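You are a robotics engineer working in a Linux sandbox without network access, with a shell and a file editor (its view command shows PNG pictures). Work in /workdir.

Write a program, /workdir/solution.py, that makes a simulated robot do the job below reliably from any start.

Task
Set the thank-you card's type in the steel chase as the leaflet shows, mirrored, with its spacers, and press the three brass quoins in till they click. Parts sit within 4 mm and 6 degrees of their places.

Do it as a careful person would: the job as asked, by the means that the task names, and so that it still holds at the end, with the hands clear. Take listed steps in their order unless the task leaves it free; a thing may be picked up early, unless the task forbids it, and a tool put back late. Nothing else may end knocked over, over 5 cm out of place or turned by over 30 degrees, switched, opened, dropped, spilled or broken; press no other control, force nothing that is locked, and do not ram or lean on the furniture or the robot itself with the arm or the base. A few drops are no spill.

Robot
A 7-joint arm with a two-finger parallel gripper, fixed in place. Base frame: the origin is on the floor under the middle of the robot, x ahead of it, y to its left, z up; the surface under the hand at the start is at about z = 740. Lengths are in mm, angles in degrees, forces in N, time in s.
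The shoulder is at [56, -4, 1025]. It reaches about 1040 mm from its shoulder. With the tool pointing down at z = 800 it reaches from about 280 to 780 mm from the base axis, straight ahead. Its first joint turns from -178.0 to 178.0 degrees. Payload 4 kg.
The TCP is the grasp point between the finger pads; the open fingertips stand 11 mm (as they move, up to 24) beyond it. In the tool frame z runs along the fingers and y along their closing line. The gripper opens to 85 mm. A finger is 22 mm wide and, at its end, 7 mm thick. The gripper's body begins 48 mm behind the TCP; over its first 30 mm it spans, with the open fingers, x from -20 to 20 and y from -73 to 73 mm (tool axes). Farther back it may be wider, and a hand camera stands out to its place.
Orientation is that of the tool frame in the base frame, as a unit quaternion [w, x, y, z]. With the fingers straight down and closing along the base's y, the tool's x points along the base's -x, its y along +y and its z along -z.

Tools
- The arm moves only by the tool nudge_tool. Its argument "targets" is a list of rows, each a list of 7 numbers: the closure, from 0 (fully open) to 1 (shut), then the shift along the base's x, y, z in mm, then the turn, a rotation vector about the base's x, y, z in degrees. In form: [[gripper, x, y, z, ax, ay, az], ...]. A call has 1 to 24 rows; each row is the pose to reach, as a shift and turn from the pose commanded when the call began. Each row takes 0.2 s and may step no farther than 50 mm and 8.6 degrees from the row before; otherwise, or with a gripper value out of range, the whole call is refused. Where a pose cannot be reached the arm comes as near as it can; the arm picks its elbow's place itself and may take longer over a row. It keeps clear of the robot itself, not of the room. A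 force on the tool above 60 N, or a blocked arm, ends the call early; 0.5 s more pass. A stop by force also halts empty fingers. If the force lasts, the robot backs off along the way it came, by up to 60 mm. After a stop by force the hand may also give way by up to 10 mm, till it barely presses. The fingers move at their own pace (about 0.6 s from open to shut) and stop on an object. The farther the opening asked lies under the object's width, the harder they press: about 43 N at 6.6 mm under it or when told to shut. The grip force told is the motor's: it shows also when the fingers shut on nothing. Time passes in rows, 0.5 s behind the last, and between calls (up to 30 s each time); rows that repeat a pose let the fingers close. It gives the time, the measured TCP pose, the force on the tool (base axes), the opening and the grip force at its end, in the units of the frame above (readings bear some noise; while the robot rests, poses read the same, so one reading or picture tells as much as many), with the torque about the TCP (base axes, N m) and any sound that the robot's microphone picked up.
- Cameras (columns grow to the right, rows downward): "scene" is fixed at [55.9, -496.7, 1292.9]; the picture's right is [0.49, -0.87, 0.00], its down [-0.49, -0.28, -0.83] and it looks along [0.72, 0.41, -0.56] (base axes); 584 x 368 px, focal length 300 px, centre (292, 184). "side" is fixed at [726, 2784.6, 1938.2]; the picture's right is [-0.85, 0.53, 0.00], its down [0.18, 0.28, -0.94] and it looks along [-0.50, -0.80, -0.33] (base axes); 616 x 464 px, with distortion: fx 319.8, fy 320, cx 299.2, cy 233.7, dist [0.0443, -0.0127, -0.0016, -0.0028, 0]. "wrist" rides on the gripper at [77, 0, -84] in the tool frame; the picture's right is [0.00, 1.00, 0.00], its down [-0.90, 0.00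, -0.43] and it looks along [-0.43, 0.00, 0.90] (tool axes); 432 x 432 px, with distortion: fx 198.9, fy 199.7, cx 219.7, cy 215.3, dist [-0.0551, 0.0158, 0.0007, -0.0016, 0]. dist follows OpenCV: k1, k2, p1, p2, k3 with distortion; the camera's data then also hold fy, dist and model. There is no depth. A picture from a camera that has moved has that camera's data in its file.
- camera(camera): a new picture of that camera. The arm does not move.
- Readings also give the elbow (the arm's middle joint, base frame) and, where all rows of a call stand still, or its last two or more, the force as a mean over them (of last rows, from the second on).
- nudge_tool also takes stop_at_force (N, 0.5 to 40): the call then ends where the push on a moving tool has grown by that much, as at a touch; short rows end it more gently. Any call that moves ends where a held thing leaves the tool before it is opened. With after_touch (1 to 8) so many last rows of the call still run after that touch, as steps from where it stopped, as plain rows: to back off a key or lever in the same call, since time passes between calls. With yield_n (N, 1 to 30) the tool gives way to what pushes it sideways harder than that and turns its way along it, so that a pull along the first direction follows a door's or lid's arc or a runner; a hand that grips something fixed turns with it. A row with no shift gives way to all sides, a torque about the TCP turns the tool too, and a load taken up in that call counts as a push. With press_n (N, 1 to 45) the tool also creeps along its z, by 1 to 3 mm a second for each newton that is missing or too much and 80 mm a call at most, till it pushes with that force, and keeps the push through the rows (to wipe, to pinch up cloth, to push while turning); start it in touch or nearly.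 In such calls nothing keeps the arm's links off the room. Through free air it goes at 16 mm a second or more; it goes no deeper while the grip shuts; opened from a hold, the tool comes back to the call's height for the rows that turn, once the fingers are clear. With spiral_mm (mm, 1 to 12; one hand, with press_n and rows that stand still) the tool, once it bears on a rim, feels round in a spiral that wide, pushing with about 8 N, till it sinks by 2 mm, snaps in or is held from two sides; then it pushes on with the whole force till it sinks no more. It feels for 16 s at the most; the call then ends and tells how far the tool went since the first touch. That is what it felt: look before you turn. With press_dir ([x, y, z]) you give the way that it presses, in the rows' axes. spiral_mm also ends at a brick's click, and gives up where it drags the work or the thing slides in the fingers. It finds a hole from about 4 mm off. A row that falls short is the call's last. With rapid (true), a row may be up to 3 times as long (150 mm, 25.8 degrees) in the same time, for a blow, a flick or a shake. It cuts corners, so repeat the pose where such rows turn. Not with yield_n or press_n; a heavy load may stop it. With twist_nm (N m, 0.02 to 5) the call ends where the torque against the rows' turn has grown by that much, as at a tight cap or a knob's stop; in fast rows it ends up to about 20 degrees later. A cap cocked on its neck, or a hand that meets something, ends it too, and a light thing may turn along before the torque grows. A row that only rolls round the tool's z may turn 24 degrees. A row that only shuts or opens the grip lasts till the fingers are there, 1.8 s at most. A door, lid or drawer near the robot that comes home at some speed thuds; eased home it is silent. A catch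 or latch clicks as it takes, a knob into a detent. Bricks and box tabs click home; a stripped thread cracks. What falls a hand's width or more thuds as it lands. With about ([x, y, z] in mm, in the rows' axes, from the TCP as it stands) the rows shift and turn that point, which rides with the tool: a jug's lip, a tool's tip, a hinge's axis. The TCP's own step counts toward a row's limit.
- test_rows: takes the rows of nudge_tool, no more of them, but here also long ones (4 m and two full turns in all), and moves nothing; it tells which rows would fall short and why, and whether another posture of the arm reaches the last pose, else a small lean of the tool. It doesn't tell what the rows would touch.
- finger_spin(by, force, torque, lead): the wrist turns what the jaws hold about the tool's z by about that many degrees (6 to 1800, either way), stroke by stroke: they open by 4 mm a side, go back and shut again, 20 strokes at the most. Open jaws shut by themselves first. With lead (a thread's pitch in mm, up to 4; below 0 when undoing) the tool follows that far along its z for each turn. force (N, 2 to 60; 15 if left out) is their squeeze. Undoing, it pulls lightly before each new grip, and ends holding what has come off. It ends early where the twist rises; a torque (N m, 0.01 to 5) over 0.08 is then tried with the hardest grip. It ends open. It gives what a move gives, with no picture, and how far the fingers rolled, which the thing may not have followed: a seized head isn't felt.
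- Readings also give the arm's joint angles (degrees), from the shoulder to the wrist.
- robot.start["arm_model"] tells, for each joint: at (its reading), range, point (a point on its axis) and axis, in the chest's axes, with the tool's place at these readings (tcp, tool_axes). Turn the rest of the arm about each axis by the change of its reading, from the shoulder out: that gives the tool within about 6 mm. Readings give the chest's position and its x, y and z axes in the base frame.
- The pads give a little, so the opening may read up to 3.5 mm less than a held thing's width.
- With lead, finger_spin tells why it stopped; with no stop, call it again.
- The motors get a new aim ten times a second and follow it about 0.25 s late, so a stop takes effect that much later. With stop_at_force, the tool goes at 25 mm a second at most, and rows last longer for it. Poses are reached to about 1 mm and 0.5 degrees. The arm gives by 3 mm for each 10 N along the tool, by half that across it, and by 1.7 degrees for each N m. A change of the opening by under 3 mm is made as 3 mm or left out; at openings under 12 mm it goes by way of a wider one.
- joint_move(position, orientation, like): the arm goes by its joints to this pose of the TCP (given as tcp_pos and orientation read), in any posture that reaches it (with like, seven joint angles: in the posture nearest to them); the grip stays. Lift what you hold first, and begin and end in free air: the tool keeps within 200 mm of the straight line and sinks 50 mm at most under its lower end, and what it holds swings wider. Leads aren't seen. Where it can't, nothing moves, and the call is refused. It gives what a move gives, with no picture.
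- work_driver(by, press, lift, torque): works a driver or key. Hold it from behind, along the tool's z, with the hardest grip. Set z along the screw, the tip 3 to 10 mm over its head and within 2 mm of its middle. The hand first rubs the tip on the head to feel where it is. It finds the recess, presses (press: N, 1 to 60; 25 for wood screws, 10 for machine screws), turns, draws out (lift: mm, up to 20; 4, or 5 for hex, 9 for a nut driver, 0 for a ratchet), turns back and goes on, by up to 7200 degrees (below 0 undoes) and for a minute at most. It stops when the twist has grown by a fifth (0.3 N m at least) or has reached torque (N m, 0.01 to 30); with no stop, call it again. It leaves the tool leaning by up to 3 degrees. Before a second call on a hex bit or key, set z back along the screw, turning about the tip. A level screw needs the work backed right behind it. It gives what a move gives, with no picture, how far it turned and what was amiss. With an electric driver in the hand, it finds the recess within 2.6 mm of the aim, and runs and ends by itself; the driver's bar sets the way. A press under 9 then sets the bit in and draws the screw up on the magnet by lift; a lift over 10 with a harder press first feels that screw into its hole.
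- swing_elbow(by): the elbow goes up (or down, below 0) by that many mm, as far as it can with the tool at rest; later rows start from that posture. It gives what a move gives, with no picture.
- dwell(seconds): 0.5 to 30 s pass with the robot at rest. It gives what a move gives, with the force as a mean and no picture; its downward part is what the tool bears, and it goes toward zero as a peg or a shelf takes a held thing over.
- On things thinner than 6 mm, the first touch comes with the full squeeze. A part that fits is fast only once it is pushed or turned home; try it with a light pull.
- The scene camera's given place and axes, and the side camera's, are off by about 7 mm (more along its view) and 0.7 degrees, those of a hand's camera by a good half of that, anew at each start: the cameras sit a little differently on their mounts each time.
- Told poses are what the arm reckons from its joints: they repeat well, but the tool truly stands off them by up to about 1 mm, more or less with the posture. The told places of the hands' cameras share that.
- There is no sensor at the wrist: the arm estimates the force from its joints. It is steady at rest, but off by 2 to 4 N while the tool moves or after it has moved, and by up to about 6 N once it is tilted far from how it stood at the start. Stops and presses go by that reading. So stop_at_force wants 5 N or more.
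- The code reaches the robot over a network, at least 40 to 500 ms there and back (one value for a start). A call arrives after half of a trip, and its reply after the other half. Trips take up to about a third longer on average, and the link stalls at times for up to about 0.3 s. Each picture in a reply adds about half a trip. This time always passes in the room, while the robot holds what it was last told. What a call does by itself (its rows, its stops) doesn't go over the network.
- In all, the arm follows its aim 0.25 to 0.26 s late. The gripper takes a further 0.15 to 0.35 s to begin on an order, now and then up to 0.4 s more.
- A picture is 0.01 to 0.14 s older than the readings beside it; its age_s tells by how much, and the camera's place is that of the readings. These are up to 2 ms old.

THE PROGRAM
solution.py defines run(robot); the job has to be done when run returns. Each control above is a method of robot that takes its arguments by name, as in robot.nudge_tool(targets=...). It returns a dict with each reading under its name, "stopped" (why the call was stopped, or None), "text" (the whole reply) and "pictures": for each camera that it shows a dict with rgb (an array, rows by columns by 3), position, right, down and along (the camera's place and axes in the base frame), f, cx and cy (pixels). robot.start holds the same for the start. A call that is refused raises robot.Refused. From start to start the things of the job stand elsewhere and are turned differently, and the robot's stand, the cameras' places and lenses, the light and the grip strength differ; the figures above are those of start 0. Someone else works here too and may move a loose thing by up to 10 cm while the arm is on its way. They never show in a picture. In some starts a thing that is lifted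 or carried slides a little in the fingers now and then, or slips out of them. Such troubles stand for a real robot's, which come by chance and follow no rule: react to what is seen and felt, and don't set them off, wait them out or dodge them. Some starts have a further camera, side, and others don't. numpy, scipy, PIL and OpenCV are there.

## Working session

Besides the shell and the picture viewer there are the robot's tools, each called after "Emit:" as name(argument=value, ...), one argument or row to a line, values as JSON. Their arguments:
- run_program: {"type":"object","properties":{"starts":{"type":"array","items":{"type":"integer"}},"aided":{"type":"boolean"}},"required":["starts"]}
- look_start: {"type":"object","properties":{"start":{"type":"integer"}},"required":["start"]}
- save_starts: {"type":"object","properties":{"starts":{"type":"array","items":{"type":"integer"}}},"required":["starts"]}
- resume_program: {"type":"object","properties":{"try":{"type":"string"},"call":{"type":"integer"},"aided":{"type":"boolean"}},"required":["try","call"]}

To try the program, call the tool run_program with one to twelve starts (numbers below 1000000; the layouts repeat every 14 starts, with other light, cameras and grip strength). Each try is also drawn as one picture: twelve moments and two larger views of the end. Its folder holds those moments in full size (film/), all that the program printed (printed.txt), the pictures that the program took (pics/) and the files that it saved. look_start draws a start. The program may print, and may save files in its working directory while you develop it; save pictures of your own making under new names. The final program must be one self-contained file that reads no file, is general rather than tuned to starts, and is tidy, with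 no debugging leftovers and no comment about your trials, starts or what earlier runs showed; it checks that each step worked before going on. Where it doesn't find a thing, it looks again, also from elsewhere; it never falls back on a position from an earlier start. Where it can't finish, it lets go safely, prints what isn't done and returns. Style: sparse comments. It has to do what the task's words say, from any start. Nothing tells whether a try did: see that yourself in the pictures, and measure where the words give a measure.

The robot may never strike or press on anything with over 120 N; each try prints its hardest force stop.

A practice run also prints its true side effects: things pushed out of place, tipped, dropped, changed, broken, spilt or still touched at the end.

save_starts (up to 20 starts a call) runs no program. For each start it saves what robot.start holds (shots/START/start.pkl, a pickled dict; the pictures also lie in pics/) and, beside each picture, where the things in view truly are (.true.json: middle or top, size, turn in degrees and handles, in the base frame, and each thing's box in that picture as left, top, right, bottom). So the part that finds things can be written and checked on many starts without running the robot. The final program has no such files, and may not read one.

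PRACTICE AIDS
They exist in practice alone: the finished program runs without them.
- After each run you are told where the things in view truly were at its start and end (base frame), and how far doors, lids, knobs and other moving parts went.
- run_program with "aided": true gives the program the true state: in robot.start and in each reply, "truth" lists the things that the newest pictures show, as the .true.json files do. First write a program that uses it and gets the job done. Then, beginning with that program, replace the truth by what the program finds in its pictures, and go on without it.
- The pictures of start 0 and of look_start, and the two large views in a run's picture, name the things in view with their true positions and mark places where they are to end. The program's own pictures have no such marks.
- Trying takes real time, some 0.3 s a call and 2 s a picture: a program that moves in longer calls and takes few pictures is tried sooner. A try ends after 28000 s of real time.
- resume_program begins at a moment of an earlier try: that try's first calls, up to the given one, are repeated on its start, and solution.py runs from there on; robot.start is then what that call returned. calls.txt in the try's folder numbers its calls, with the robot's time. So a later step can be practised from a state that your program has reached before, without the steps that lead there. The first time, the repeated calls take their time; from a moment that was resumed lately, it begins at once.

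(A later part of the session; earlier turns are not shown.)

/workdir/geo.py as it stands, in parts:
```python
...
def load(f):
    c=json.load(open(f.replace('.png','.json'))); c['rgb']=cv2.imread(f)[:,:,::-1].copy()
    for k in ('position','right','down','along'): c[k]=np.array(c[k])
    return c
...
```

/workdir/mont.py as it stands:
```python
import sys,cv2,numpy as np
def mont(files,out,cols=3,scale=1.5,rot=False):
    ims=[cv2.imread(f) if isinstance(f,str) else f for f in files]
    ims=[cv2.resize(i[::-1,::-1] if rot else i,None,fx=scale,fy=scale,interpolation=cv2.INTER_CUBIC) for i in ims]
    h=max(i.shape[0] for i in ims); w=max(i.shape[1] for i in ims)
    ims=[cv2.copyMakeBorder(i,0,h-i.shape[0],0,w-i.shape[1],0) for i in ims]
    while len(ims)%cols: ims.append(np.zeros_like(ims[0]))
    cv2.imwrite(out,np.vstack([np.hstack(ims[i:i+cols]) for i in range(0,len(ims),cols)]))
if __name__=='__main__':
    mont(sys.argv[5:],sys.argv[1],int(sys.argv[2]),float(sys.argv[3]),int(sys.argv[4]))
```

View /workdir/v/a.png

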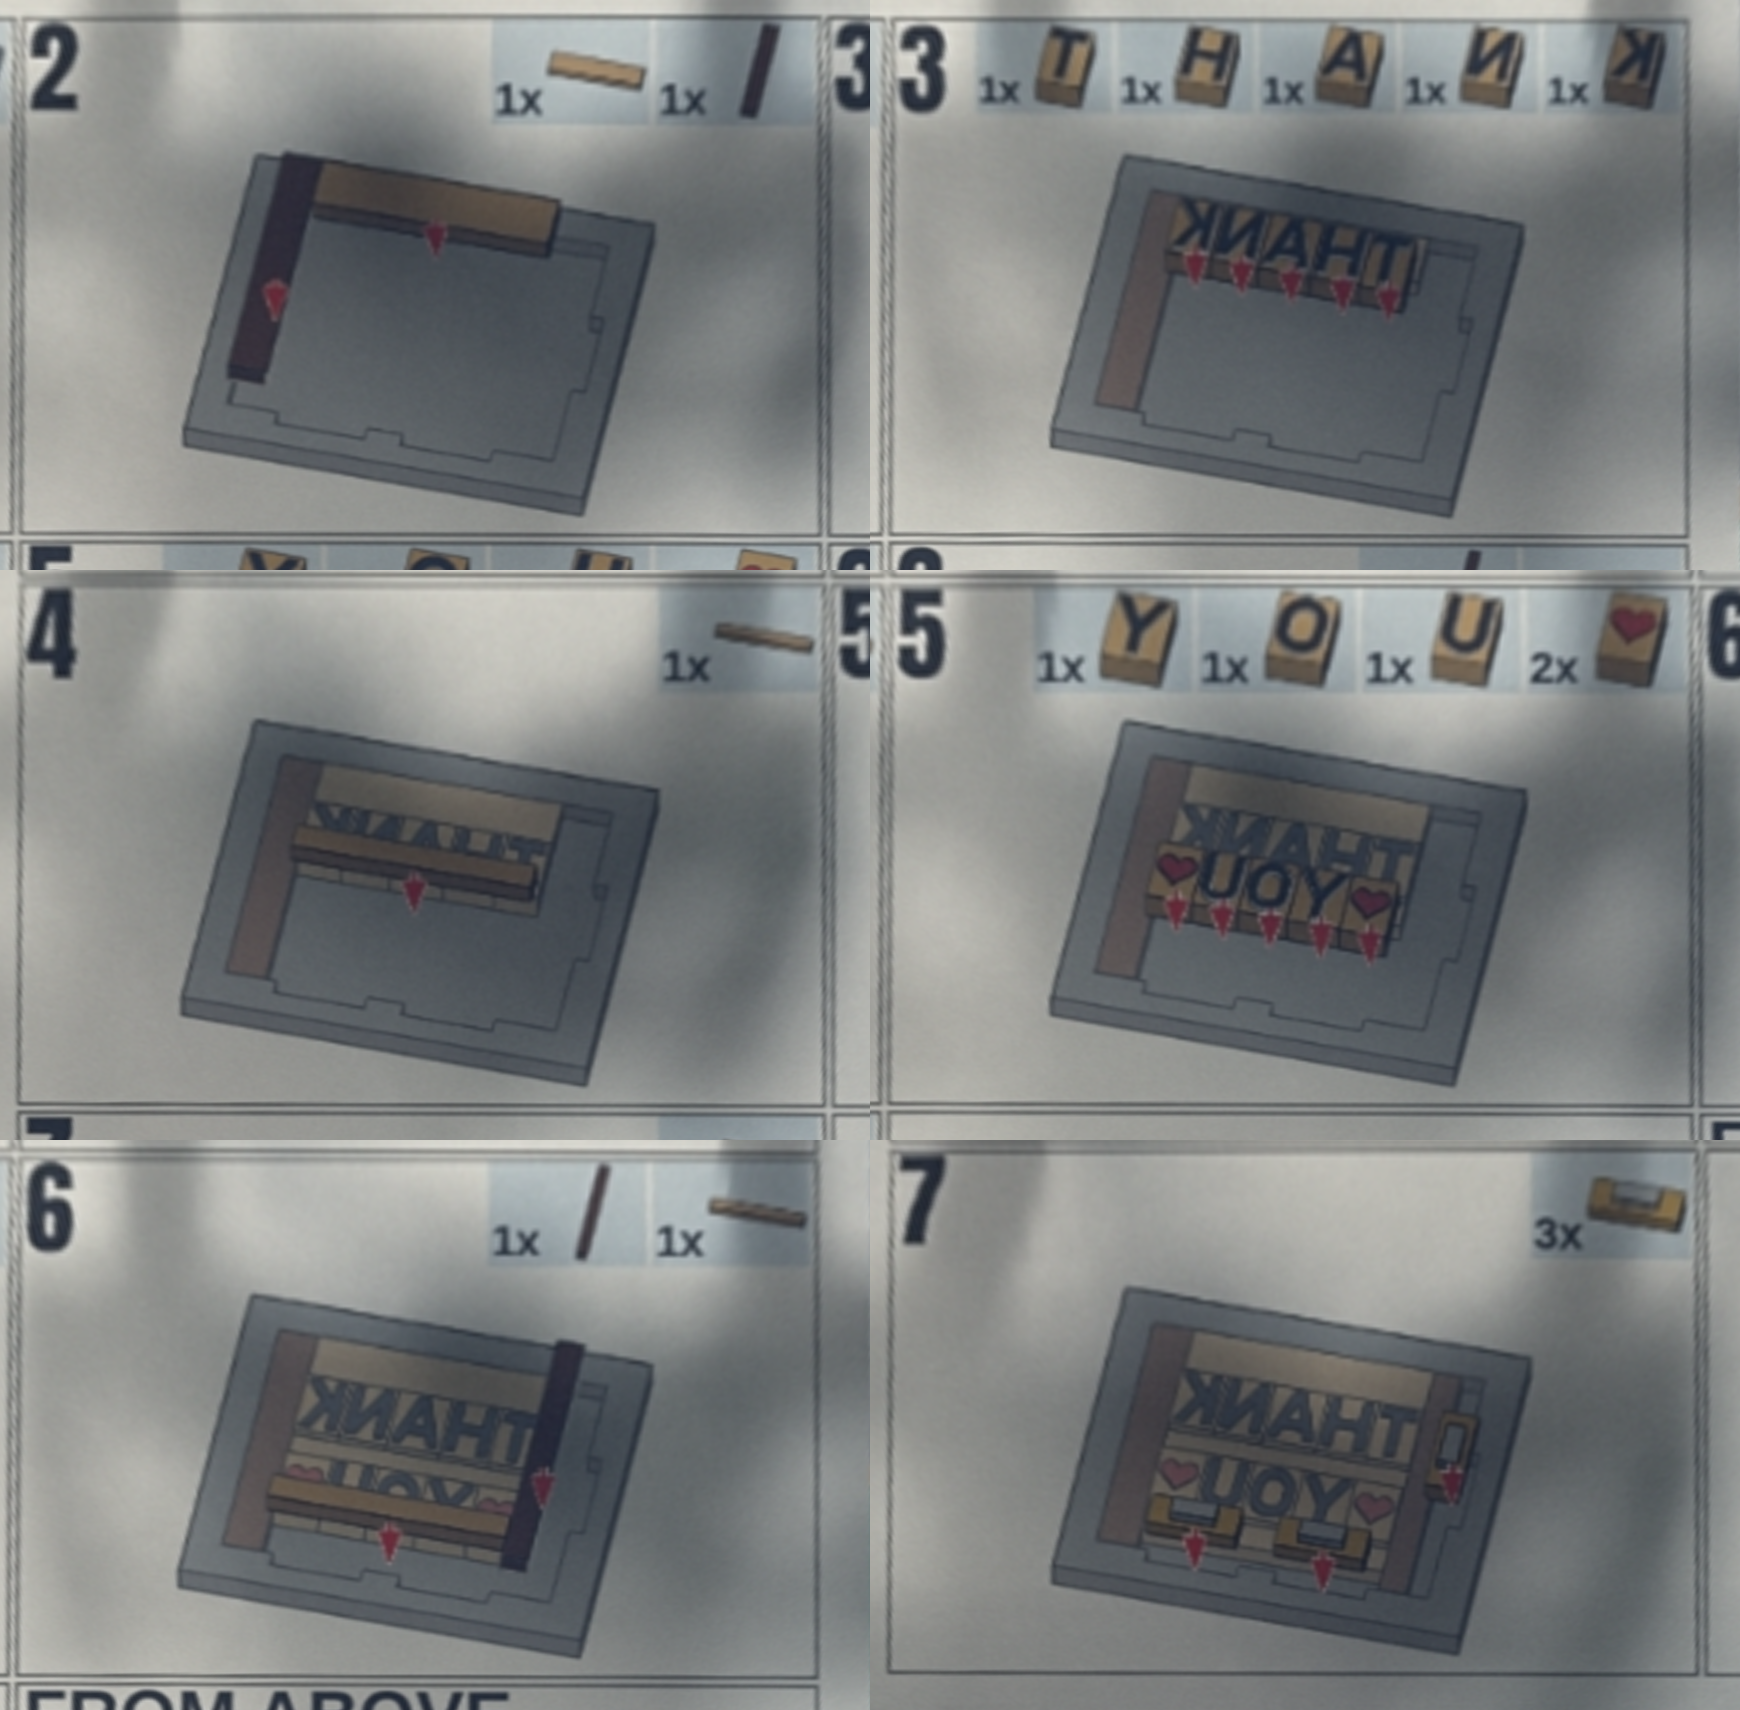

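View /workdir/v/b.png

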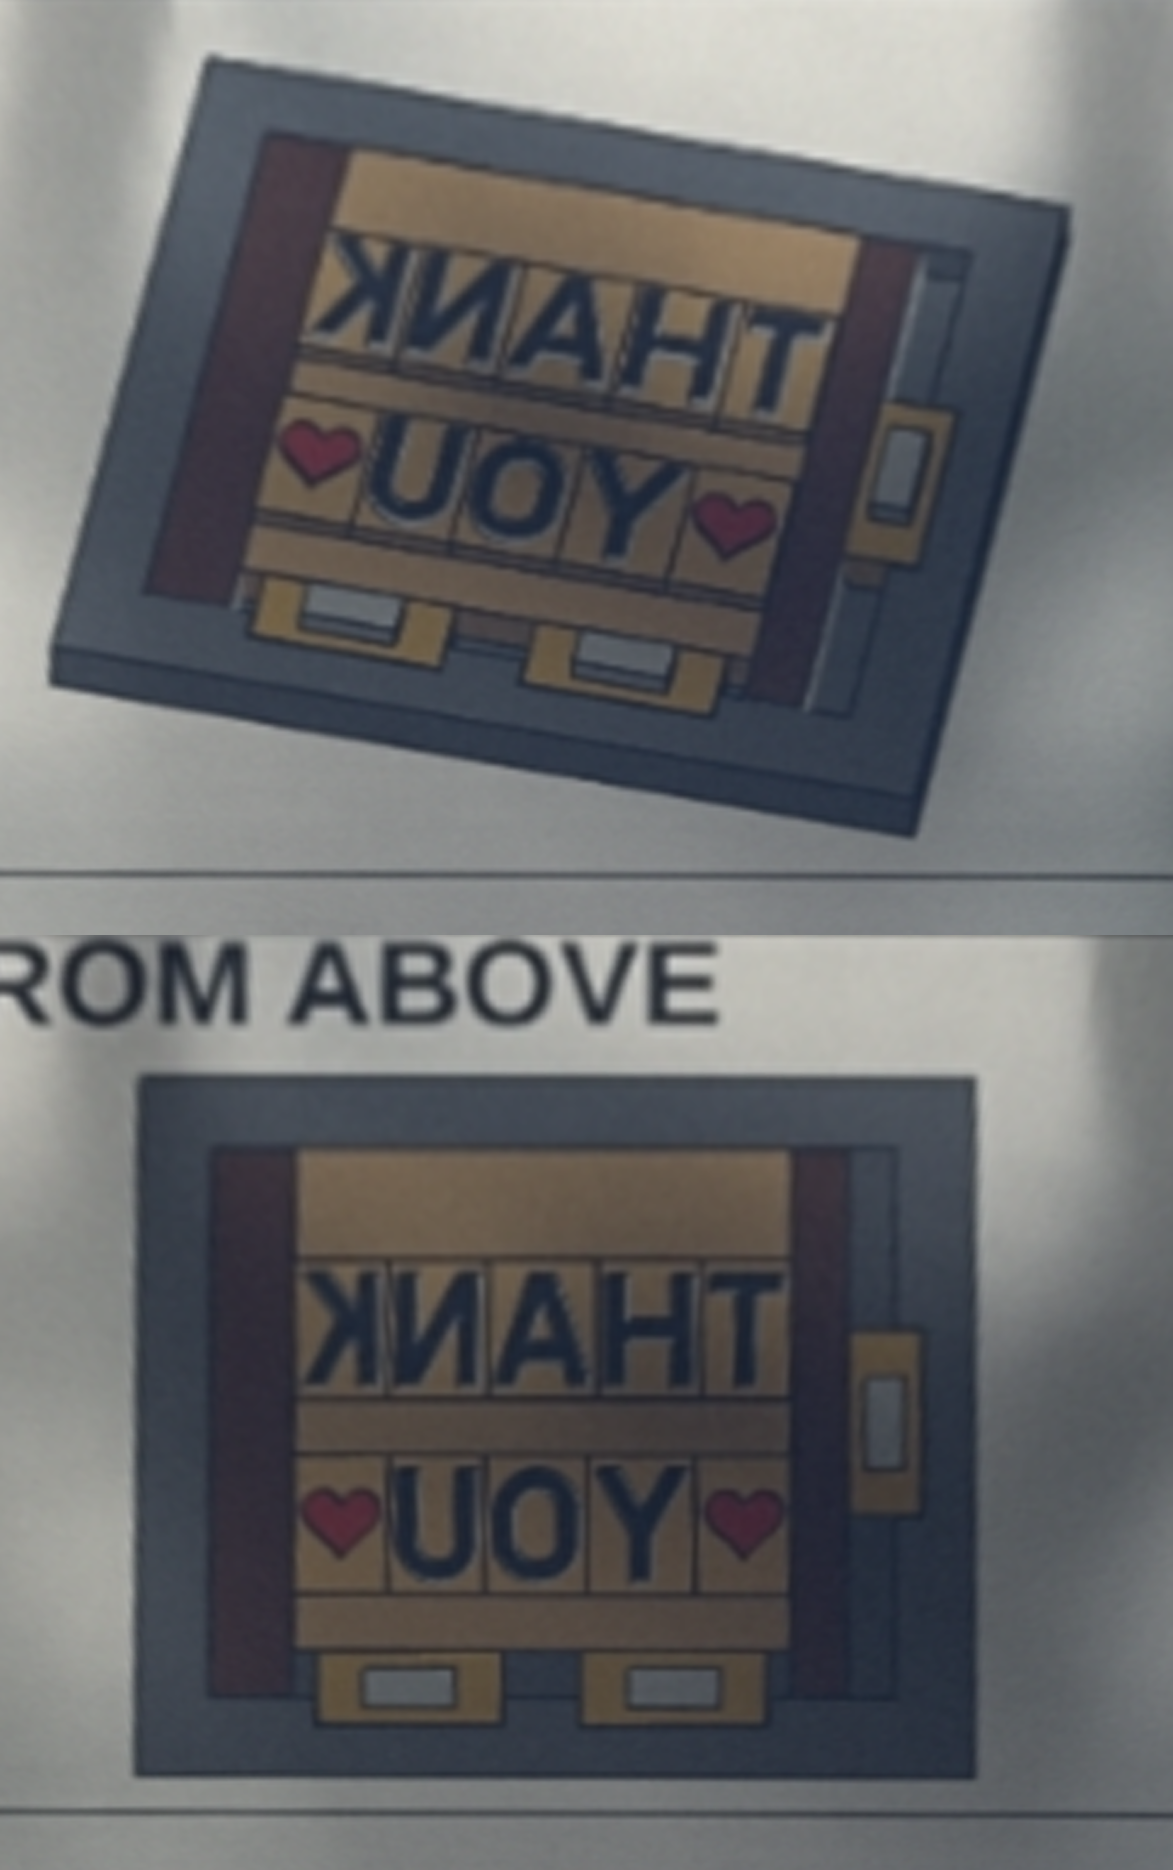

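```bash
cd /workdir; cat > t4.py <<'E'
import pickle,numpy as np
from scipy.spatial.transform import Rotation as Rot
np.set_printoptions(precision=2,suppress=True)
for st in (0,1,3,10):
    s=pickle.load(open(f'shots/{st}/start.pkl','rb'));m=s['arm_model']
    P=np.array(m['point']);A=np.array(m['axis']);at=np.array(m['at'])
    R=np.eye(3);t=np.zeros(3);P0=[];A0=[]
    for i in range(7):
        P0.append(R@P[i]+t);A0.append(R@A[i])
        Ri=Rot.from_rotvec(A[i]/np.linalg.norm(A[i])*-at[i],degrees=True).as_matrix()
        t=t+R@(P[i]-Ri@P[i]);R=R@Ri
    print(st,np.hstack([P0,A0]) if st==0 else '',R@m['tcp']+t,(R@np.array(m['tool_axes']).T).round(3).tolist(),m['range'][0])
E
python3 t4.py; python3 mont.py v/a.png 3 1.3 1 $(ls runs/004_start0/pics/*wrist.png | tail -6)
```

```text
0 [[  60.      0.   -128.4     0.      0.      1.  ]
 [  59.94   -5.38   -0.     -0.      1.      0.  ]
 [  60.    -11.78  210.37   -0.     -0.     -1.  ]
 [  60.02   -5.41  420.85   -0.      1.     -0.  ]
 [  60.09    0.98  629.26   -0.     -0.     -1.  ]
 [  60.07    1.11  735.23   -0.      1.     -0.  ]
 [  60.06    1.38  902.73    0.     -0.     -1.  ]] [  60.09    1.37 1044.73] [[-1.0, 0.0, -0.0], [-0.0, -1.0, 0.0], [-0.0, 0.0, 1.0]] [-175.0, 175.0]
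1  [  59.91    1.45 1044.68] [[-1.0, 0.0, 0.0], [-0.0, -1.0, 0.0], [0.0, 0.0, 1.0]] [-175.0, 175.0]
3  [  60.21    1.39 1044.67] [[-1.0, 0.0, 0.0], [-0.0, -1.0, 0.0], [0.0, 0.0, 1.0]] [-175.0, 175.0]
10  [  59.89    1.19 1044.67] [[-1.0, -0.0, -0.0], [0.0, -1.0, -0.0], [-0.0, -0.0, 1.0]] [-175.0, 175.0]
```

View /workdir/v/a.png

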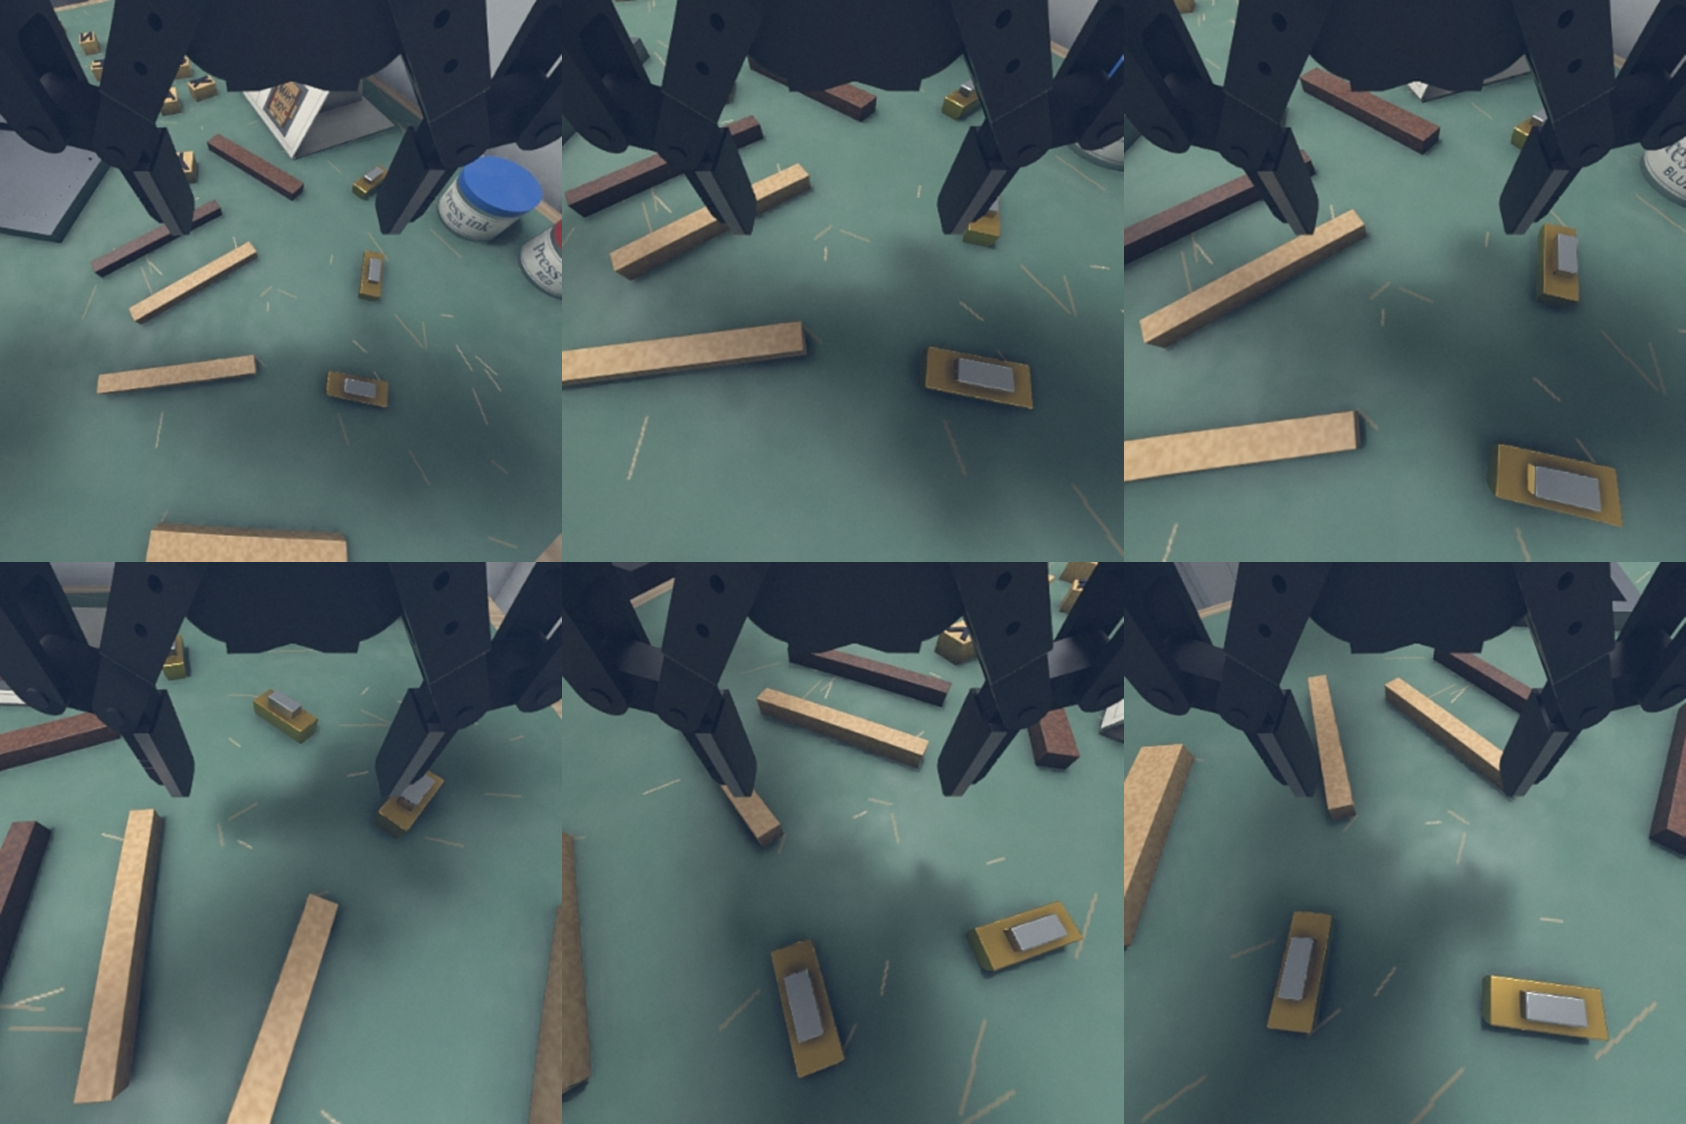

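```bash
cd /workdir; cat > base.py <<'E'
import numpy as np, cv2, pickle
from scipy.spatial.transform import Rotation as Rot
def rz(a): return Rot.from_euler('z',a,degrees=True).as_matrix()
def ry(a): return Rot.from_euler('y',a,degrees=True).as_matrix()
def rx(a): return Rot.from_euler('x',a,degrees=True).as_matrix()
def qmat(q): return Rot.from_quat([q[1],q[2],q[3],q[0]]).as_matrix()
def tool(h,t=0): return rz(h)@ry(-t)@np.diag([1.,-1,-1])
def wrap(a): return (a+180)%360-180
def az(p): return np.degrees(np.arctan2(p[1],p[0]-60))
LOG=open('dev.txt','w')
def dbg(*a): print(*a,file=LOG,flush=True)
class Arm:
    def __init__(s,robot):
        s.r=robot; s.last=robot.start; s.g=0; s.log=[]
    def jm(s,p,h,t=0):
        R=tool(h,t); q=Rot.from_matrix(R).as_quat()
        s.last=s.r.joint_move(position=[float(x) for x in p],orientation=[float(q[3]),*map(float,q[:3])],like=[az(p),20,0,90,0,70,wrap(h-az(p))])
        s.p,s.h,s.t=np.array(p,float),h,t; s.say('jm')
    def say(s,n):
        L=s.last
        dbg(n,np.round(s.p,1),s.h,s.t,'->',L['tcp_pos'],'F',L['wrist_force'],'w',L['width'],L['grip_force'],L['stopped'],'ae',round(np.degrees(Rot.from_matrix(qmat(L['orientation'])@tool(s.h,s.t).T).magnitude()),2),L['joint angles'],L['time'])
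    def go(s,p=None,h=None,t=None,g=None,step=45,hold=0,**kw):
        p=s.p if p is None else np.array(p,float); t=s.t if t is None else t; g=s.g if g is None else g
        h=s.h if h is None else az(p)+wrap(h-az(p))
        n=max(1,int(np.ceil(max(np.linalg.norm(p-s.p)/step,np.hypot(h-s.h,t-s.t)/8.3))))
        W=[(s.p+(p-s.p)*k/n,tool(s.h+(h-s.h)*k/n,s.t+(t-s.t)*k/n)) for k in range(n+1)]+[(p,tool(h,t))]*hold
        s.p,s.h,s.t,s.g=p,h,t,g
        for i in range(0,len(W)-1,20):
            p0,R0=W[i]
            rows=[[g,*(q-p0),*Rot.from_matrix(R@R0.T).as_rotvec(degrees=True)] for q,R in W[i+1:i+21]]
            s.last=s.r.nudge_tool(targets=[[float(x) for x in r] for r in rows],**kw)
            if s.last['stopped']:
                s.say('stop'); dbg([l for l in s.last['text'].split('\n') if not l.startswith(('chest','joint','elbow','orient'))]); s.p=np.array(s.last['tcp_pos']);return s.last
        s.say('go'); return s.last
    def pic(s,name='wrist'):
        r=s.r.camera(camera=name); s.log.append(r); return r
E
cat base.py > solution.py; cat >> solution.py <<'E'
def run(robot):
    a=Arm(robot)
    a.jm([450,35,1000],0)
    c=np.array([446,35,0])
    def view(P,d,h,t=0):
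        a.go(np.array(P)+[0,0,d]-tool(h,t)@np.array([77,0,-84]),h,t); a.pic()
    for h in (-131,-41,49,139): view([446,35,759],200,h,-20)
    for h in (139,49,-41,-131): view([446,35,759],160,h,0)
    a.go([400,-200,800],0,0)
    for g in (0,.25,.5,.65,.8,1):
        a.go([400,-200,770],g=g,hold=4)
        a.go([400,-200,745],step=1,stop_at_force=5)
        a.last=robot.dwell(seconds=0.5);a.say('dwell')
        a.go([400,-200,770])
    a.pic('scene');a.pic()
    a.go([400,-200,830])
    a.go([446,35,830],-41);a.go([446,35,775])
    a.go([446,35,755],step=1,stop_at_force=5);a.last=robot.dwell(seconds=0.5);a.say('dwell')
    a.go([446,35,772])
    ex=rz(-41)[:,0];ey=rz(-41)[:,1]
    a.go(c+[0,0,772]+ey*72)
    for k in range(73,87):
        a.go(c+[0,0,772]+ey*k,hold=2)
    a.go(c+[0,0,772]+ey*70)
    a.go(c+[0,0,830])
    a.go([625,246,830],0);a.go([625,246,795]);a.go([625,246,775],step=1,stop_at_force=5);a.last=robot.dwell(seconds=0.5);a.say('dwell')
    a.go([625,246,830],g=0)
    for P in ([625,246,763],[620,375,763],[750,171,763]):
        view(P,140,-90)
        a.go([P[0]-30,P[1],800],90);a.pic()
    a.go([600,-300,850],0)
    for h in (-120,-60,30,90):
        a.go([675,-440,800],h);a.pic()
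    pickle.dump(a.log,open('log.pkl','wb'))
E
```

```text
(no output)
```

Emit:
run_program(
  starts=[0],
)

```text
start 0: the program ran to its end; ended at 195 s after 99 calls; force stops 0; side effects: none; picture: runs/005_start0/film.png
truly, at the start (base frame, mm): steel chase middle [446.0, 35.0, 749.0], turned -41.0 degrees; wide dark spacer middle [750.0, -139.0, 747.0], turned 110.0 degrees; narrow dark spacer middle [592.0, -192.0, 747.0], turned 4.0 degrees; wide pale spacer middle [547.0, -511.0, 747.0], turned -32.0 degrees; letter t type middle [560.0, 488.0, 752.0], turned -46.0 degrees; letter h type middle [625.0, 246.0, 752.0], turned -108.0 degrees; letter a type middle [696.0, 74.0, 752.0], turned -14.0 degrees; letter n type middle [620.0, 375.0, 752.0], turned -11.0 degrees; letter k type middle [762.0, 79.0, 752.0], turned 93.0 degrees; narrow pale spacer middle [608.0, -272.0, 747.0], turned 4.0 degrees; heart ornament middle [472.0, 318.0, 752.0], turned 144.0 degrees; letter y type middle [659.0, -96.0, 752.0], turned 155.0 degrees; letter o type middle [750.0, 171.0, 752.0], turned -109.0 degrees; letter u type middle [785.0, 379.0, 752.0], turned -134.0 degrees; heart ornament middle [732.0, 279.0, 752.0], turned 90.0 degrees; narrow pale spacer middle [553.0, -357.0, 747.0], turned -22.0 degrees
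truly, at the end (base frame, mm): steel chase middle [446.0, 36.0, 749.0], turned -41.0 degrees; wide dark spacer middle [750.0, -139.0, 747.0], turned 110.0 degrees; narrow dark spacer middle [592.0, -192.0, 747.0], turned 4.0 degrees; wide pale spacer middle [547.0, -511.0, 747.0], turned -32.0 degrees; letter t type middle [560.0, 488.0, 752.0], turned -46.0 degrees; letter h type middle [625.0, 246.0, 752.0], turned -108.0 degrees; letter a type middle [696.0, 74.0, 752.0], turned -14.0 degrees; letter n type middle [620.0, 375.0, 752.0], turned -11.0 degrees; letter k type middle [762.0, 79.0, 752.0], turned 93.0 degrees; narrow pale spacer middle [608.0, -272.0, 747.0], turned 4.0 degrees; heart ornament middle [472.0, 318.0, 752.0], turned 144.0 degrees; letter y type middle [659.0, -96.0, 752.0], turned 155.0 degrees; letter o type middle [750.0, 171.0, 752.0], turned -109.0 degrees; letter u type middle [785.0, 379.0, 752.0], turned -134.0 degrees; heart ornament middle [732.0, 279.0, 752.0], turned 90.0 degrees; narrow pale spacer middle [553.0, -357.0, 747.0], turned -22.0 degrees
```

```bash
cd /workdir; cat runs/005_start0/dev.txt | cut -c1-330
```

```text
jm [ 450.   35. 1000.] 0 0 -> [449.9, 35.2, 1000.6] F [-0.8, -0.3, -0.5] w 85.1 0.1 None ae 0.28 [3.0, 14.1, -2.3, 99.0, 0.5, 66.9, -5.7] 7.9
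go [512.3 111.3 906.4] -131.0 -20 -> [512.1, 110.7, 907.3] F [-1.4, -0.5, 0.8] w 85.1 0.0 None ae 0.27 [17.3, 22.2, 16.9, 112.1, -34.9, 37.8, -106.9] 12.0
go [369.7 101.3 906.4] -40.99999999999999 -20 -> [369.1, 100.6, 906.4] F [-0.6, -0.3, 0.7] w 85.1 0.0 None ae 0.31 [4.0, 22.7, -0.8, 110.7, -15.5, 61.9, -36.4] 15.7
go [379.7 -41.3 906.4] 48.999999999999986 -20 -> [379.8, -41.1, 905.9] F [-0.5, 0.8, -0.3] w 85.1 0.0 None ae 0.16 [-3.6, 23.4, -12.0, 110.3, 19.6, 63.7, 29.6] 19.3
go [522.3 -31.3 906.4] 139.0 -20 -> [522.2, -31.4, 906.5] F [-1.2, -0.1, -0.4] w 85.1 0.0 None ae 0.36 [-15.9, 24.9, -28.6, 111.1, 42.7, 41.3, 98.7] 22.9
go [504.1 -15.5 835. ] 139.0 0 -> [503.8, -15.2, 835.0] F [-0.8, -0.6, 0.5] w 85.1 0.1 None ae 0.29 [-25.5, 38.9, -35.6, 103.3, 29.7, 47.3, 114.5] 24.9
go [395.5 -23.1 835. ] 48.99999999999999 0 -> [396.1, -23.0, 835.3] F [-0.2, 0.7, 0.5] w 85.1 0.1 None ae 0.39 [-13.2, 24.2, -11.9, 124.0, 9.3, 32.3, 43.2] 28.5
go [387.9  85.5 835. ] -41.00000000000001 0 -> [387.8, 86.1, 835.2] F [-0.5, 0.9, 0.2] w 85.1 0.1 None ae 0.4 [24.6, 23.8, 13.2, 124.2, -9.8, 32.8, -45.6] 32.1
go [496.5  93.1 835. ] -131.0 0 -> [497.1, 92.8, 835.1] F [-1.7, -0.2, 0.0] w 85.1 0.1 None ae 0.24 [36.7, 37.5, 37.6, 104.4, -29.7, 48.5, -115.7] 35.8
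go [ 400. -200.  800.] 7.105427357601002e-15 0 -> [400.0, -200.9, 799.8] F [-0.1, 1.3, 0.8] w 85.1 0.0 None ae 0.23 [-32.6, 33.3, -2.5, 115.1, 2.7, 31.7, 28.4] 40.4
go [ 400. -200.  770.] 7.105427357601002e-15 0 -> [400.0, -200.1, 770.2] F [-0.6, 0.8, 1.0] w 85.1 0.1 None ae 0.0 [-32.1, 37.1, -2.0, 116.2, 2.9, 26.7, 27.9] 42.2
stop [ 400. -200.  745.] 7.105427357601002e-15 0 -> [399.7, -199.9, 750.8] F [-0.7, 0.8, 0.6] w 85.1 0.5 stopped in row 4: the force on the tool changed by as much as was asked; the commanded pose now lies on the row's line, as far along as the tool got ae 0.11 [-31.9, 39.8, -1.8, 116.7, 3.0, 23.6, 27.7] 48.8
['time: 48.8', 'tcp_pos: [399.7, -199.9, 750.8]', 'wrist_force: [-0.7, 0.8, 0.6]', 'ft_torque: [0.01, -0.05, 0.11]', 'width: 85.1', 'grip_force: 0.5', "stopped in row 4: the force on the tool changed by as much as was asked; the commanded pose now lies on the row's line, as far along as the tool got"]
dwell [ 399.7 -199.9  750.8] 7.105427357601002e-15 0 -> [399.9, -200.0, 750.8] F [-0.4, 0.7, 0.2] w 85.1 0.6 None ae 0.0 [-31.9, 39.8, -1.8, 116.7, 3.0, 23.6, 27.8] 50.1
go [ 400. -200.  770.] 7.105427357601002e-15 0 -> [400.4, -199.9, 769.8] F [-0.2, 0.1, -0.1] w 85.1 0.2 None ae 0.11 [-32.1, 37.2, -2.1, 116.2, 2.9, 26.6, 27.8] 51.2
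go [ 400. -200.  770.] 7.105427357601002e-15 0 -> [400.5, -200.0, 769.8] F [-0.2, 0.1, -0.1] w 64.4 0.1 None ae 0.11 [-32.1, 37.2, -2.1, 116.2, 2.9, 26.6, 27.8] 53.5
stop [ 400. -200.  745.] 7.105427357601002e-15 0 -> [400.8, -200.3, 757.8] F [-0.8, 0.1, 1.8] w 64.4 0.1 stopped in row 14: the force on the tool changed by as much as was asked; the commanded pose now lies on the row's line, as far along as the tool got ae 0.0 [-32.0, 38.9, -1.9, 116.4, 3.0, 24.7, 27.7] 57.1
['time: 57.1', 'tcp_pos: [400.8, -200.3, 757.8]', 'wrist_force: [-0.8, 0.1, 1.8]', 'ft_torque: [-0.04, -0.12, 0.08]', 'width: 64.4', 'grip_force: 0.1', "stopped in row 14: the force on the tool changed by as much as was asked; the commanded pose now lies on the row's line, as far along as the tool got"]
dwell [ 400.8 -200.3  757.8] 7.105427357601002e-15 0 -> [400.8, -200.3, 757.8] F [-0.8, 0.2, 1.5] w 64.4 0.0 None ae 0.0 [-32.0, 38.9, -1.9, 116.5, 3.0, 24.7, 27.7] 58.5
go [ 400. -200.  770.] 7.105427357601002e-15 0 -> [399.8, -199.9, 770.5] F [-1.9, 0.1, -0.8] w 64.4 0.1 None ae 0.16 [-32.1, 37.0, -2.1, 116.4, 2.9, 26.6, 27.8] 59.5
go [ 400. -200.  770.] 7.105427357601002e-15 0 -> [399.2, -199.8, 770.3] F [-1.7, 0.1, -0.7] w 42.4 0.0 None ae 0.11 [-32.1, 37.0, -2.1, 116.5, 2.9, 26.5, 27.8] 61.8
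stop [ 400. -200.  745.] 7.105427357601002e-15 0 -> [399.3, -200.0, 762.1] F [-1.8, -0.8, 0.5] w 42.4 0.5 stopped in row 10: the force on the tool changed by as much as was asked; the commanded pose now lies on the row's line, as far along as the tool got ae 0.0 [-32.1, 38.2, -2.0, 116.6, 3.0, 25.3, 27.8] 64.6
['time: 64.6', 'tcp_pos: [399.3, -200.0, 762.1]', 'wrist_force: [-1.8, -0.8, 0.5]', 'ft_torque: [0.27, -0.33, 0.15]', 'width: 42.4', 'grip_force: 0.5', "stopped in row 10: the force on the tool changed by as much as was asked; the commanded pose now lies on the row's line, as far along as the tool got"]
dwell [ 399.3 -200.   762.1] 7.105427357601002e-15 0 -> [399.4, -200.0, 762.1] F [-1.7, -0.9, 0.3] w 42.4 0.5 None ae 0.11 [-32.1, 38.2, -2.0, 116.6, 3.0, 25.2, 27.8] 65.9
go [ 400. -200.  770.] 7.105427357601002e-15 0 -> [400.8, -200.2, 770.4] F [-2.0, -1.0, -1.2] w 42.4 0.0 None ae 0.16 [-32.1, 37.1, -2.1, 116.2, 2.9, 26.6, 27.8] 67.0
go [ 400. -200.  770.] 7.105427357601002e-15 0 -> [400.1, -199.7, 769.9] F [-1.5, -0.7, -1.1] w 30.4 0.2 None ae 0.11 [-32.1, 37.2, -2.1, 116.3, 2.9, 26.5, 27.7] 69.3
stop [ 400. -200.  745.] 7.105427357601002e-15 0 -> [400.1, -199.7, 763.1] F [-1.0, 0.4, 1.1] w 30.4 0.1 stopped in row 9: the force on the tool changed by as much as was asked; the commanded pose now lies on the row's line, as far along as the tool got ae 0.0 [-32.0, 38.1, -2.0, 116.4, 3.0, 25.6, 27.7] 71.9
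['time: 71.9', 'tcp_pos: [400.1, -199.7, 763.1]', 'wrist_force: [-1.0, 0.4, 1.1]', 'ft_torque: [-0.02, -0.32, 0.05]', 'width: 30.4', 'grip_force: 0.1', "stopped in row 9: the force on the tool changed by as much as was asked; the commanded pose now lies on the row's line, as far along as the tool got"]
dwell [ 400.1 -199.7  763.1] 7.105427357601002e-15 0 -> [400.3, -199.8, 763.1] F [-0.7, 0.4, 0.7] w 30.4 0.3 None ae 0.11 [-32.0, 38.1, -2.0, 116.4, 3.0, 25.5, 27.7] 73.3
go [ 400. -200.  770.] 7.105427357601002e-15 0 -> [400.2, -199.7, 770.1] F [0.2, -0.2, -0.4] w 30.4 0.1 None ae 0.16 [-32.1, 37.1, -2.1, 116.4, 2.9, 26.5, 27.7] 74.4
go [ 400. -200.  770.] 7.105427357601002e-15 0 -> [400.2, -199.7, 770.1] F [0.2, -0.2, -0.4] w 17.3 0.0 None ae 0.11 [-32.1, 37.1, -2.1, 116.3, 2.9, 26.6, 27.7] 76.6
stop [ 400. -200.  745.] 7.105427357601002e-15 0 -> [400.2, -200.1, 763.8] F [-0.3, -0.8, 2.1] w 17.3 0.0 stopped in row 9: the force on the tool changed by as much as was asked; the commanded pose now lies on the row's line, as far along as the tool got ae 0.11 [-32.1, 38.0, -2.0, 116.4, 3.0, 25.6, 27.7] 79.3
['time: 79.3', 'tcp_pos: [400.2, -200.1, 763.8]', 'wrist_force: [-0.3, -0.8, 2.1]', 'ft_torque: [0.22, -0.1, 0.2]', 'width: 17.3', 'grip_force: 0.0', "stopped in row 9: the force on the tool changed by as much as was asked; the commanded pose now lies on the row's line, as far along as the tool got"]
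dwell [ 400.2 -200.1  763.8] 7.105427357601002e-15 0 -> [400.2, -200.1, 763.9] F [-0.4, -0.7, 1.7] w 17.3 0.0 None ae 0.11 [-32.1, 37.9, -2.0, 116.4, 3.0, 25.6, 27.7] 80.7
go [ 400. -200.  770.] 7.105427357601002e-15 0 -> [400.1, -200.0, 770.5] F [-1.1, 0.1, -0.3] w 17.3 0.0 None ae 0.16 [-32.1, 37.0, -2.1, 116.4, 3.0, 26.5, 27.8] 81.8
go [ 400. -200.  770.] 7.105427357601002e-15 0 -> [400.0, -200.0, 770.4] F [-1.2, 0.1, -0.2] w 0.0 32.1 None ae 0.16 [-32.1, 37.0, -2.1, 116.3, 3.0, 26.6, 27.8] 84.0
stop [ 400. -200.  745.] 7.105427357601002e-15 0 -> [399.8, -199.7, 763.6] F [-0.9, -0.9, 0.9] w 0.0 32.0 stopped in row 9: the force on the tool changed by as much as was asked; the commanded pose now lies on the row's line, as far along as the tool got ae 0.11 [-32.1, 38.0, -2.0, 116.5, 3.0, 25.5, 27.7] 86.6
['time: 86.6', 'tcp_pos: [399.8, -199.7, 763.6]', 'wrist_force: [-0.9, -0.9, 0.9]', 'ft_torque: [0.2, -0.24, 0.11]', 'width: 0.0', 'grip_force: 32.0', "stopped in row 9: the force on the tool changed by as much as was asked; the commanded pose now lies on the row's line, as far along as the tool got"]
dwell [ 399.8 -199.7  763.6] 7.105427357601002e-15 0 -> [399.9, -199.7, 763.6] F [-1.0, -0.9, 0.6] w 0.0 32.2 None ae 0.11 [-32.1, 38.0, -2.0, 116.5, 3.0, 25.5, 27.7] 88.0
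go [ 400. -200.  770.] 7.105427357601002e-15 0 -> [400.3, -200.9, 770.3] F [-0.4, -0.2, 0.4] w 0.0 31.8 None ae 0.16 [-32.2, 37.1, -2.1, 116.3, 3.0, 26.5, 27.8] 89.0
go [ 400. -200.  830.] 7.105427357601002e-15 0 -> [399.9, -199.5, 830.4] F [-1.2, 0.9, -0.4] w 0.0 31.9 None ae 0.16 [-32.7, 29.3, -2.9, 114.0, 2.4, 36.5, 28.2] 91.4
go [446.  35. 830.] -41.0 0 -> [446.2, 35.1, 829.8] F [-0.1, -0.3, -1.4] w 0.0 32.1 None ae 0.26 [12.1, 28.7, 9.6, 115.6, -7.7, 36.0, -38.5] 93.6
go [446.  35. 775.] -41.0 0 -> [446.2, 34.5, 774.6] F [-0.7, 0.8, -0.6] w 0.0 32.3 None ae 0.12 [10.4, 36.0, 7.6, 117.6, -9.7, 27.1, -36.6] 94.9
stop [446.  35. 755.] -41.0 0 -> [446.1, 34.4, 767.7] F [-1.0, -0.4, -0.2] w 0.0 32.8 stopped in row 10: the force on the tool changed by as much as was asked; the commanded pose now lies on the row's line, as far along as the tool got ae 0.12 [10.2, 36.9, 7.3, 117.8, -10.0, 25.9, -36.3] 97.7
['time: 97.7', 'tcp_pos: [446.1, 34.4, 767.7]', 'wrist_force: [-1.0, -0.4, -0.2]', 'ft_torque: [0.05, -0.16, 0.09]', 'width: 0.0', 'grip_force: 32.8', "stopped in row 10: the force on the tool changed by as much as was asked; the commanded pose now lies on the row's line, as far along as the tool got"]
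dwell [446.1  34.4 767.7] -41.0 0 -> [446.3, 34.5, 767.7] F [-0.9, -0.4, -0.5] w 0.0 31.9 None ae 0.12 [10.2, 36.9, 7.3, 117.8, -10.0, 25.9, -36.3] 99.1
go [446.  35. 772.] -41.0 0 -> [446.0, 35.5, 771.9] F [-0.3, -0.2, -1.3] w 0.0 31.8 None ae 0.04 [10.5, 36.3, 7.5, 117.8, -9.9, 26.4, -36.5] 100.2
go [493.2  89.3 772. ] -41.0 0 -> [493.3, 89.8, 772.3] F [0.1, 0.7, -0.3] w 0.0 32.1 None ae 0.29 [17.9, 40.4, 9.1, 107.0, -10.5, 33.6, -43.1] 101.4
go [493.9  90.1 772. ] -41.0 0 -> [493.5, 89.8, 772.6] F [-0.8, -0.2, 1.1] w 0.0 31.7 None ae 0.04 [17.7, 40.3, 9.0, 107.0, -10.5, 33.5, -42.9] 102.9
go [494.5  90.8 772. ] -41.0 0 -> [493.5, 89.8, 772.6] F [-1.9, -2.3, 3.1] w 0.0 31.6 None ae 0.12 [17.8, 40.4, 9.1, 107.0, -10.5, 33.5, -43.0] 104.4
go [495.2  91.6 772. ] -41.0 0 -> [493.5, 89.8, 772.6] F [-3.3, -3.1, 3.8] w 0.0 31.7 None ae 0.26 [17.8, 40.4, 9.1, 106.8, -10.5, 33.7, -43.1] 105.8
go [495.9  92.4 772. ] -41.0 0 -> [493.6, 89.8, 772.6] F [-4.8, -4.0, 4.3] w 0.0 31.7 None ae 0.33 [17.8, 40.5, 9.1, 106.7, -10.4, 33.9, -43.1] 107.3
go [496.5  93.1 772. ] -41.0 0 -> [493.6, 89.9, 772.6] F [-5.3, -6.1, 4.8] w 0.0 32.2 None ae 0.41 [17.9, 40.5, 9.2, 106.6, -10.4, 34.1, -43.3] 108.8
go [497.2  93.9 772. ] -41.0 0 -> [493.6, 89.9, 772.6] F [-6.6, -6.9, 5.4] w 0.0 31.9 None ae 0.51 [18.0, 40.6, 9.3, 106.5, -10.3, 34.3, -43.3] 110.2
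go [497.8  94.6 772. ] -41.0 0 -> [493.6, 89.9, 772.7] F [-7.7, -7.6, 5.9] w 0.0 31.5 None ae 0.57 [18.0, 40.6, 9.3, 106.3, -10.3, 34.5, -43.3] 111.7
go [498.5  95.4 772. ] -41.0 0 -> [493.7, 90.0, 772.7] F [-8.2, -9.6, 6.4] w 0.0 31.7 None ae 0.74 [18.1, 40.7, 9.4, 106.2, -10.3, 34.6, -43.5] 113.2
go [499.1  96.1 772. ] -41.0 0 -> [493.7, 90.0, 772.7] F [-9.3, -10.4, 6.9] w 0.0 31.3 None ae 0.83 [18.2, 40.7, 9.5, 106.1, -10.2, 34.8, -43.6] 114.7
go [499.8  96.9 772. ] -41.0 0 -> [493.7, 90.0, 772.7] F [-10.7, -11.1, 7.5] w 0.0 31.2 None ae 0.99 [18.2, 40.8, 9.5, 106.0, -10.2, 35.0, -43.6] 116.1
go [500.5  97.6 772. ] -41.0 0 -> [493.8, 90.1, 772.7] F [-11.4, -13.1, 8.0] w 0.0 31.9 None ae 1.06 [18.3, 40.8, 9.6, 105.9, -10.1, 35.1, -43.7] 117.6
go [501.1  98.4 772. ] -41.0 0 -> [493.8, 90.1, 772.7] F [-12.7, -13.8, 8.7] w 0.0 32.0 None ae 1.15 [18.4, 40.9, 9.6, 105.7, -10.1, 35.3, -43.8] 119.1
go [501.8  99.2 772. ] -41.0 0 -> [493.8, 90.1, 772.8] F [-14.1, -14.5, 9.4] w 0.0 32.3 None ae 1.31 [18.4, 40.9, 9.6, 105.6, -10.1, 35.5, -43.8] 120.5
go [502.4  99.9 772. ] -41.0 0 -> [494.1, 90.2, 772.6] F [-14.9, -16.3, 9.9] w 0.0 32.0 None ae 1.31 [18.5, 41.0, 9.7, 105.5, -10.0, 35.7, -44.0] 122.0
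go [491.9  87.8 772. ] -41.0 0 -> [492.1, 88.7, 771.7] F [0.1, 0.7, 1.6] w 0.0 32.1 None ae 0.12 [17.6, 40.3, 9.0, 107.4, -10.6, 33.2, -42.8] 123.2
go [446.  35. 830.] -41.0 0 -> [446.4, 35.2, 829.4] F [-1.1, 1.1, 0.2] w 0.0 32.1 None ae 0.04 [12.5, 28.9, 10.2, 115.4, -8.3, 36.3, -37.8] 124.8
go [625. 246. 830.] 0.0 0 -> [625.3, 247.6, 829.3] F [-1.3, 0.2, 0.0] w 0.0 32.2 None ae 0.41 [23.9, 53.1, 0.6, 63.0, -0.2, 64.3, -23.5] 127.1
go [625. 246. 795.] 0.0 0 -> [624.7, 246.9, 794.8] F [-1.0, 0.0, -0.2] w 0.0 32.2 None ae 0.38 [23.9, 55.4, 0.6, 65.0, -0.3, 59.8, -23.5] 128.3
stop [625. 246. 775.] 0.0 0 -> [625.6, 247.3, 786.9] F [-1.8, -0.4, 0.9] w 0.0 32.3 stopped in row 12: the force on the tool changed by as much as was asked; the commanded pose now lies on the row's line, as far along as the tool got ae 0.28 [23.9, 56.1, 0.6, 65.1, -0.3, 58.9, -23.5] 131.7
['time: 131.7', 'tcp_pos: [625.6, 247.3, 786.9]', 'wrist_force: [-1.8, -0.4, 0.9]', 'ft_torque: [0.12, -0.25, 0.12]', 'width: 0.0', 'grip_force: 32.3', "stopped in row 12: the force on the tool changed by as much as was asked; the commanded pose now lies on the row's line, as far along as the tool got"]
dwell [625.6 247.3 786.9] 0.0 0 -> [625.6, 247.3, 786.9] F [-1.9, -0.4, 0.7] w 0.0 33.2 None ae 0.28 [23.9, 56.1, 0.6, 65.1, -0.3, 58.9, -23.5] 133.1
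go [625. 246. 830.] 0.0 0 -> [624.5, 245.5, 829.3] F [-0.2, 0.3, 0.7] w 84.7 0.0 None ae 0.28 [23.7, 52.5, 0.6, 64.2, -0.3, 63.0, -23.4] 135.3
go [625. 323. 819.] -90.0 0 -> [625.1, 322.6, 818.8] F [-0.2, 0.1, 0.1] w 84.7 0.1 None ae 0.34 [37.8, 59.1, 21.1, 54.0, -19.2, 69.6, -110.0] 138.3
go [595. 246. 800.] 90.0 0 -> [595.7, 245.4, 800.6] F [-0.5, -0.1, 1.5] w 84.7 0.1 None ae 0.41 [14.2, 53.5, -21.0, 72.4, 20.2, 57.4, 52.1] 145.0
go [620. 452. 819.] -90.0 0 -> [619.8, 452.1, 818.7] F [-0.5, 0.0, 0.0] w 84.7 0.0 None ae 0.14 [41.2, 74.1, 17.1, 18.2, -16.3, 88.4, -126.1] 151.8
go [590. 375. 800.] 90.0 0 -> [590.4, 374.8, 799.7] F [0.1, -0.4, -0.9] w 84.7 0.1 None ae 0.36 [29.7, 60.4, -14.1, 54.6, 13.5, 66.3, 48.0] 158.6
go [750. 248. 819.] -90.0 0 -> [747.8, 246.8, 818.1] F [-1.1, -0.1, -0.3] w 84.7 0.0 None ae 0.6 [20.0, 80.8, 20.5, 1.9, -20.3, 96.8, -109.3] 167.1
go [720. 171. 800.] 89.99999999999999 0 -> [720.4, 170.5, 799.6] F [-1.0, 1.5, 0.3] w 84.7 0.1 None ae 0.36 [31.5, 72.6, 61.9, 44.3, -57.7, 84.0, 96.6] 174.8
go [ 600. -300.  850.] 7.105427357601002e-15 0 -> [600.6, -300.0, 849.6] F [-1.2, -0.2, -0.5] w 84.7 0.1 None ae 0.26 [-1.8, 67.7, 75.4, 63.9, -63.7, 87.3, 62.2] 179.3
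go [ 675. -440.  800.] -120.0 0 -> [660.9, -416.1, 807.6] F [0.6, 0.2, 0.0] w 84.7 0.1 None ae 20.18 [-33.1, 81.6, 76.3, 2.1, -75.9, 97.6, -64.7] 183.9
go [ 675. -440.  800.] -60.000000000000014 0 -> [660.6, -415.8, 807.9] F [-1.3, 0.8, -0.2] w 84.7 0.0 None ae 20.23 [-33.6, 81.7, 74.4, 1.1, -74.3, 97.8, -5.1] 186.9
go [ 675. -440.  800.] 29.999999999999986 0 -> [660.2, -415.9, 807.7] F [-0.7, -0.7, 0.4] w 84.7 0.1 None ae 20.06 [-32.7, 82.0, 101.8, 2.3, -101.7, 98.4, 85.0] 190.8
go [ 675. -440.  800.] 89.99999999999999 0 -> [660.1, -415.1, 807.5] F [-0.7, 0.6, -0.4] w 84.7 0.0 None ae 19.95 [-32.4, 82.3, 116.1, 2.2, -115.7, 98.6, 144.5] 193.8
```

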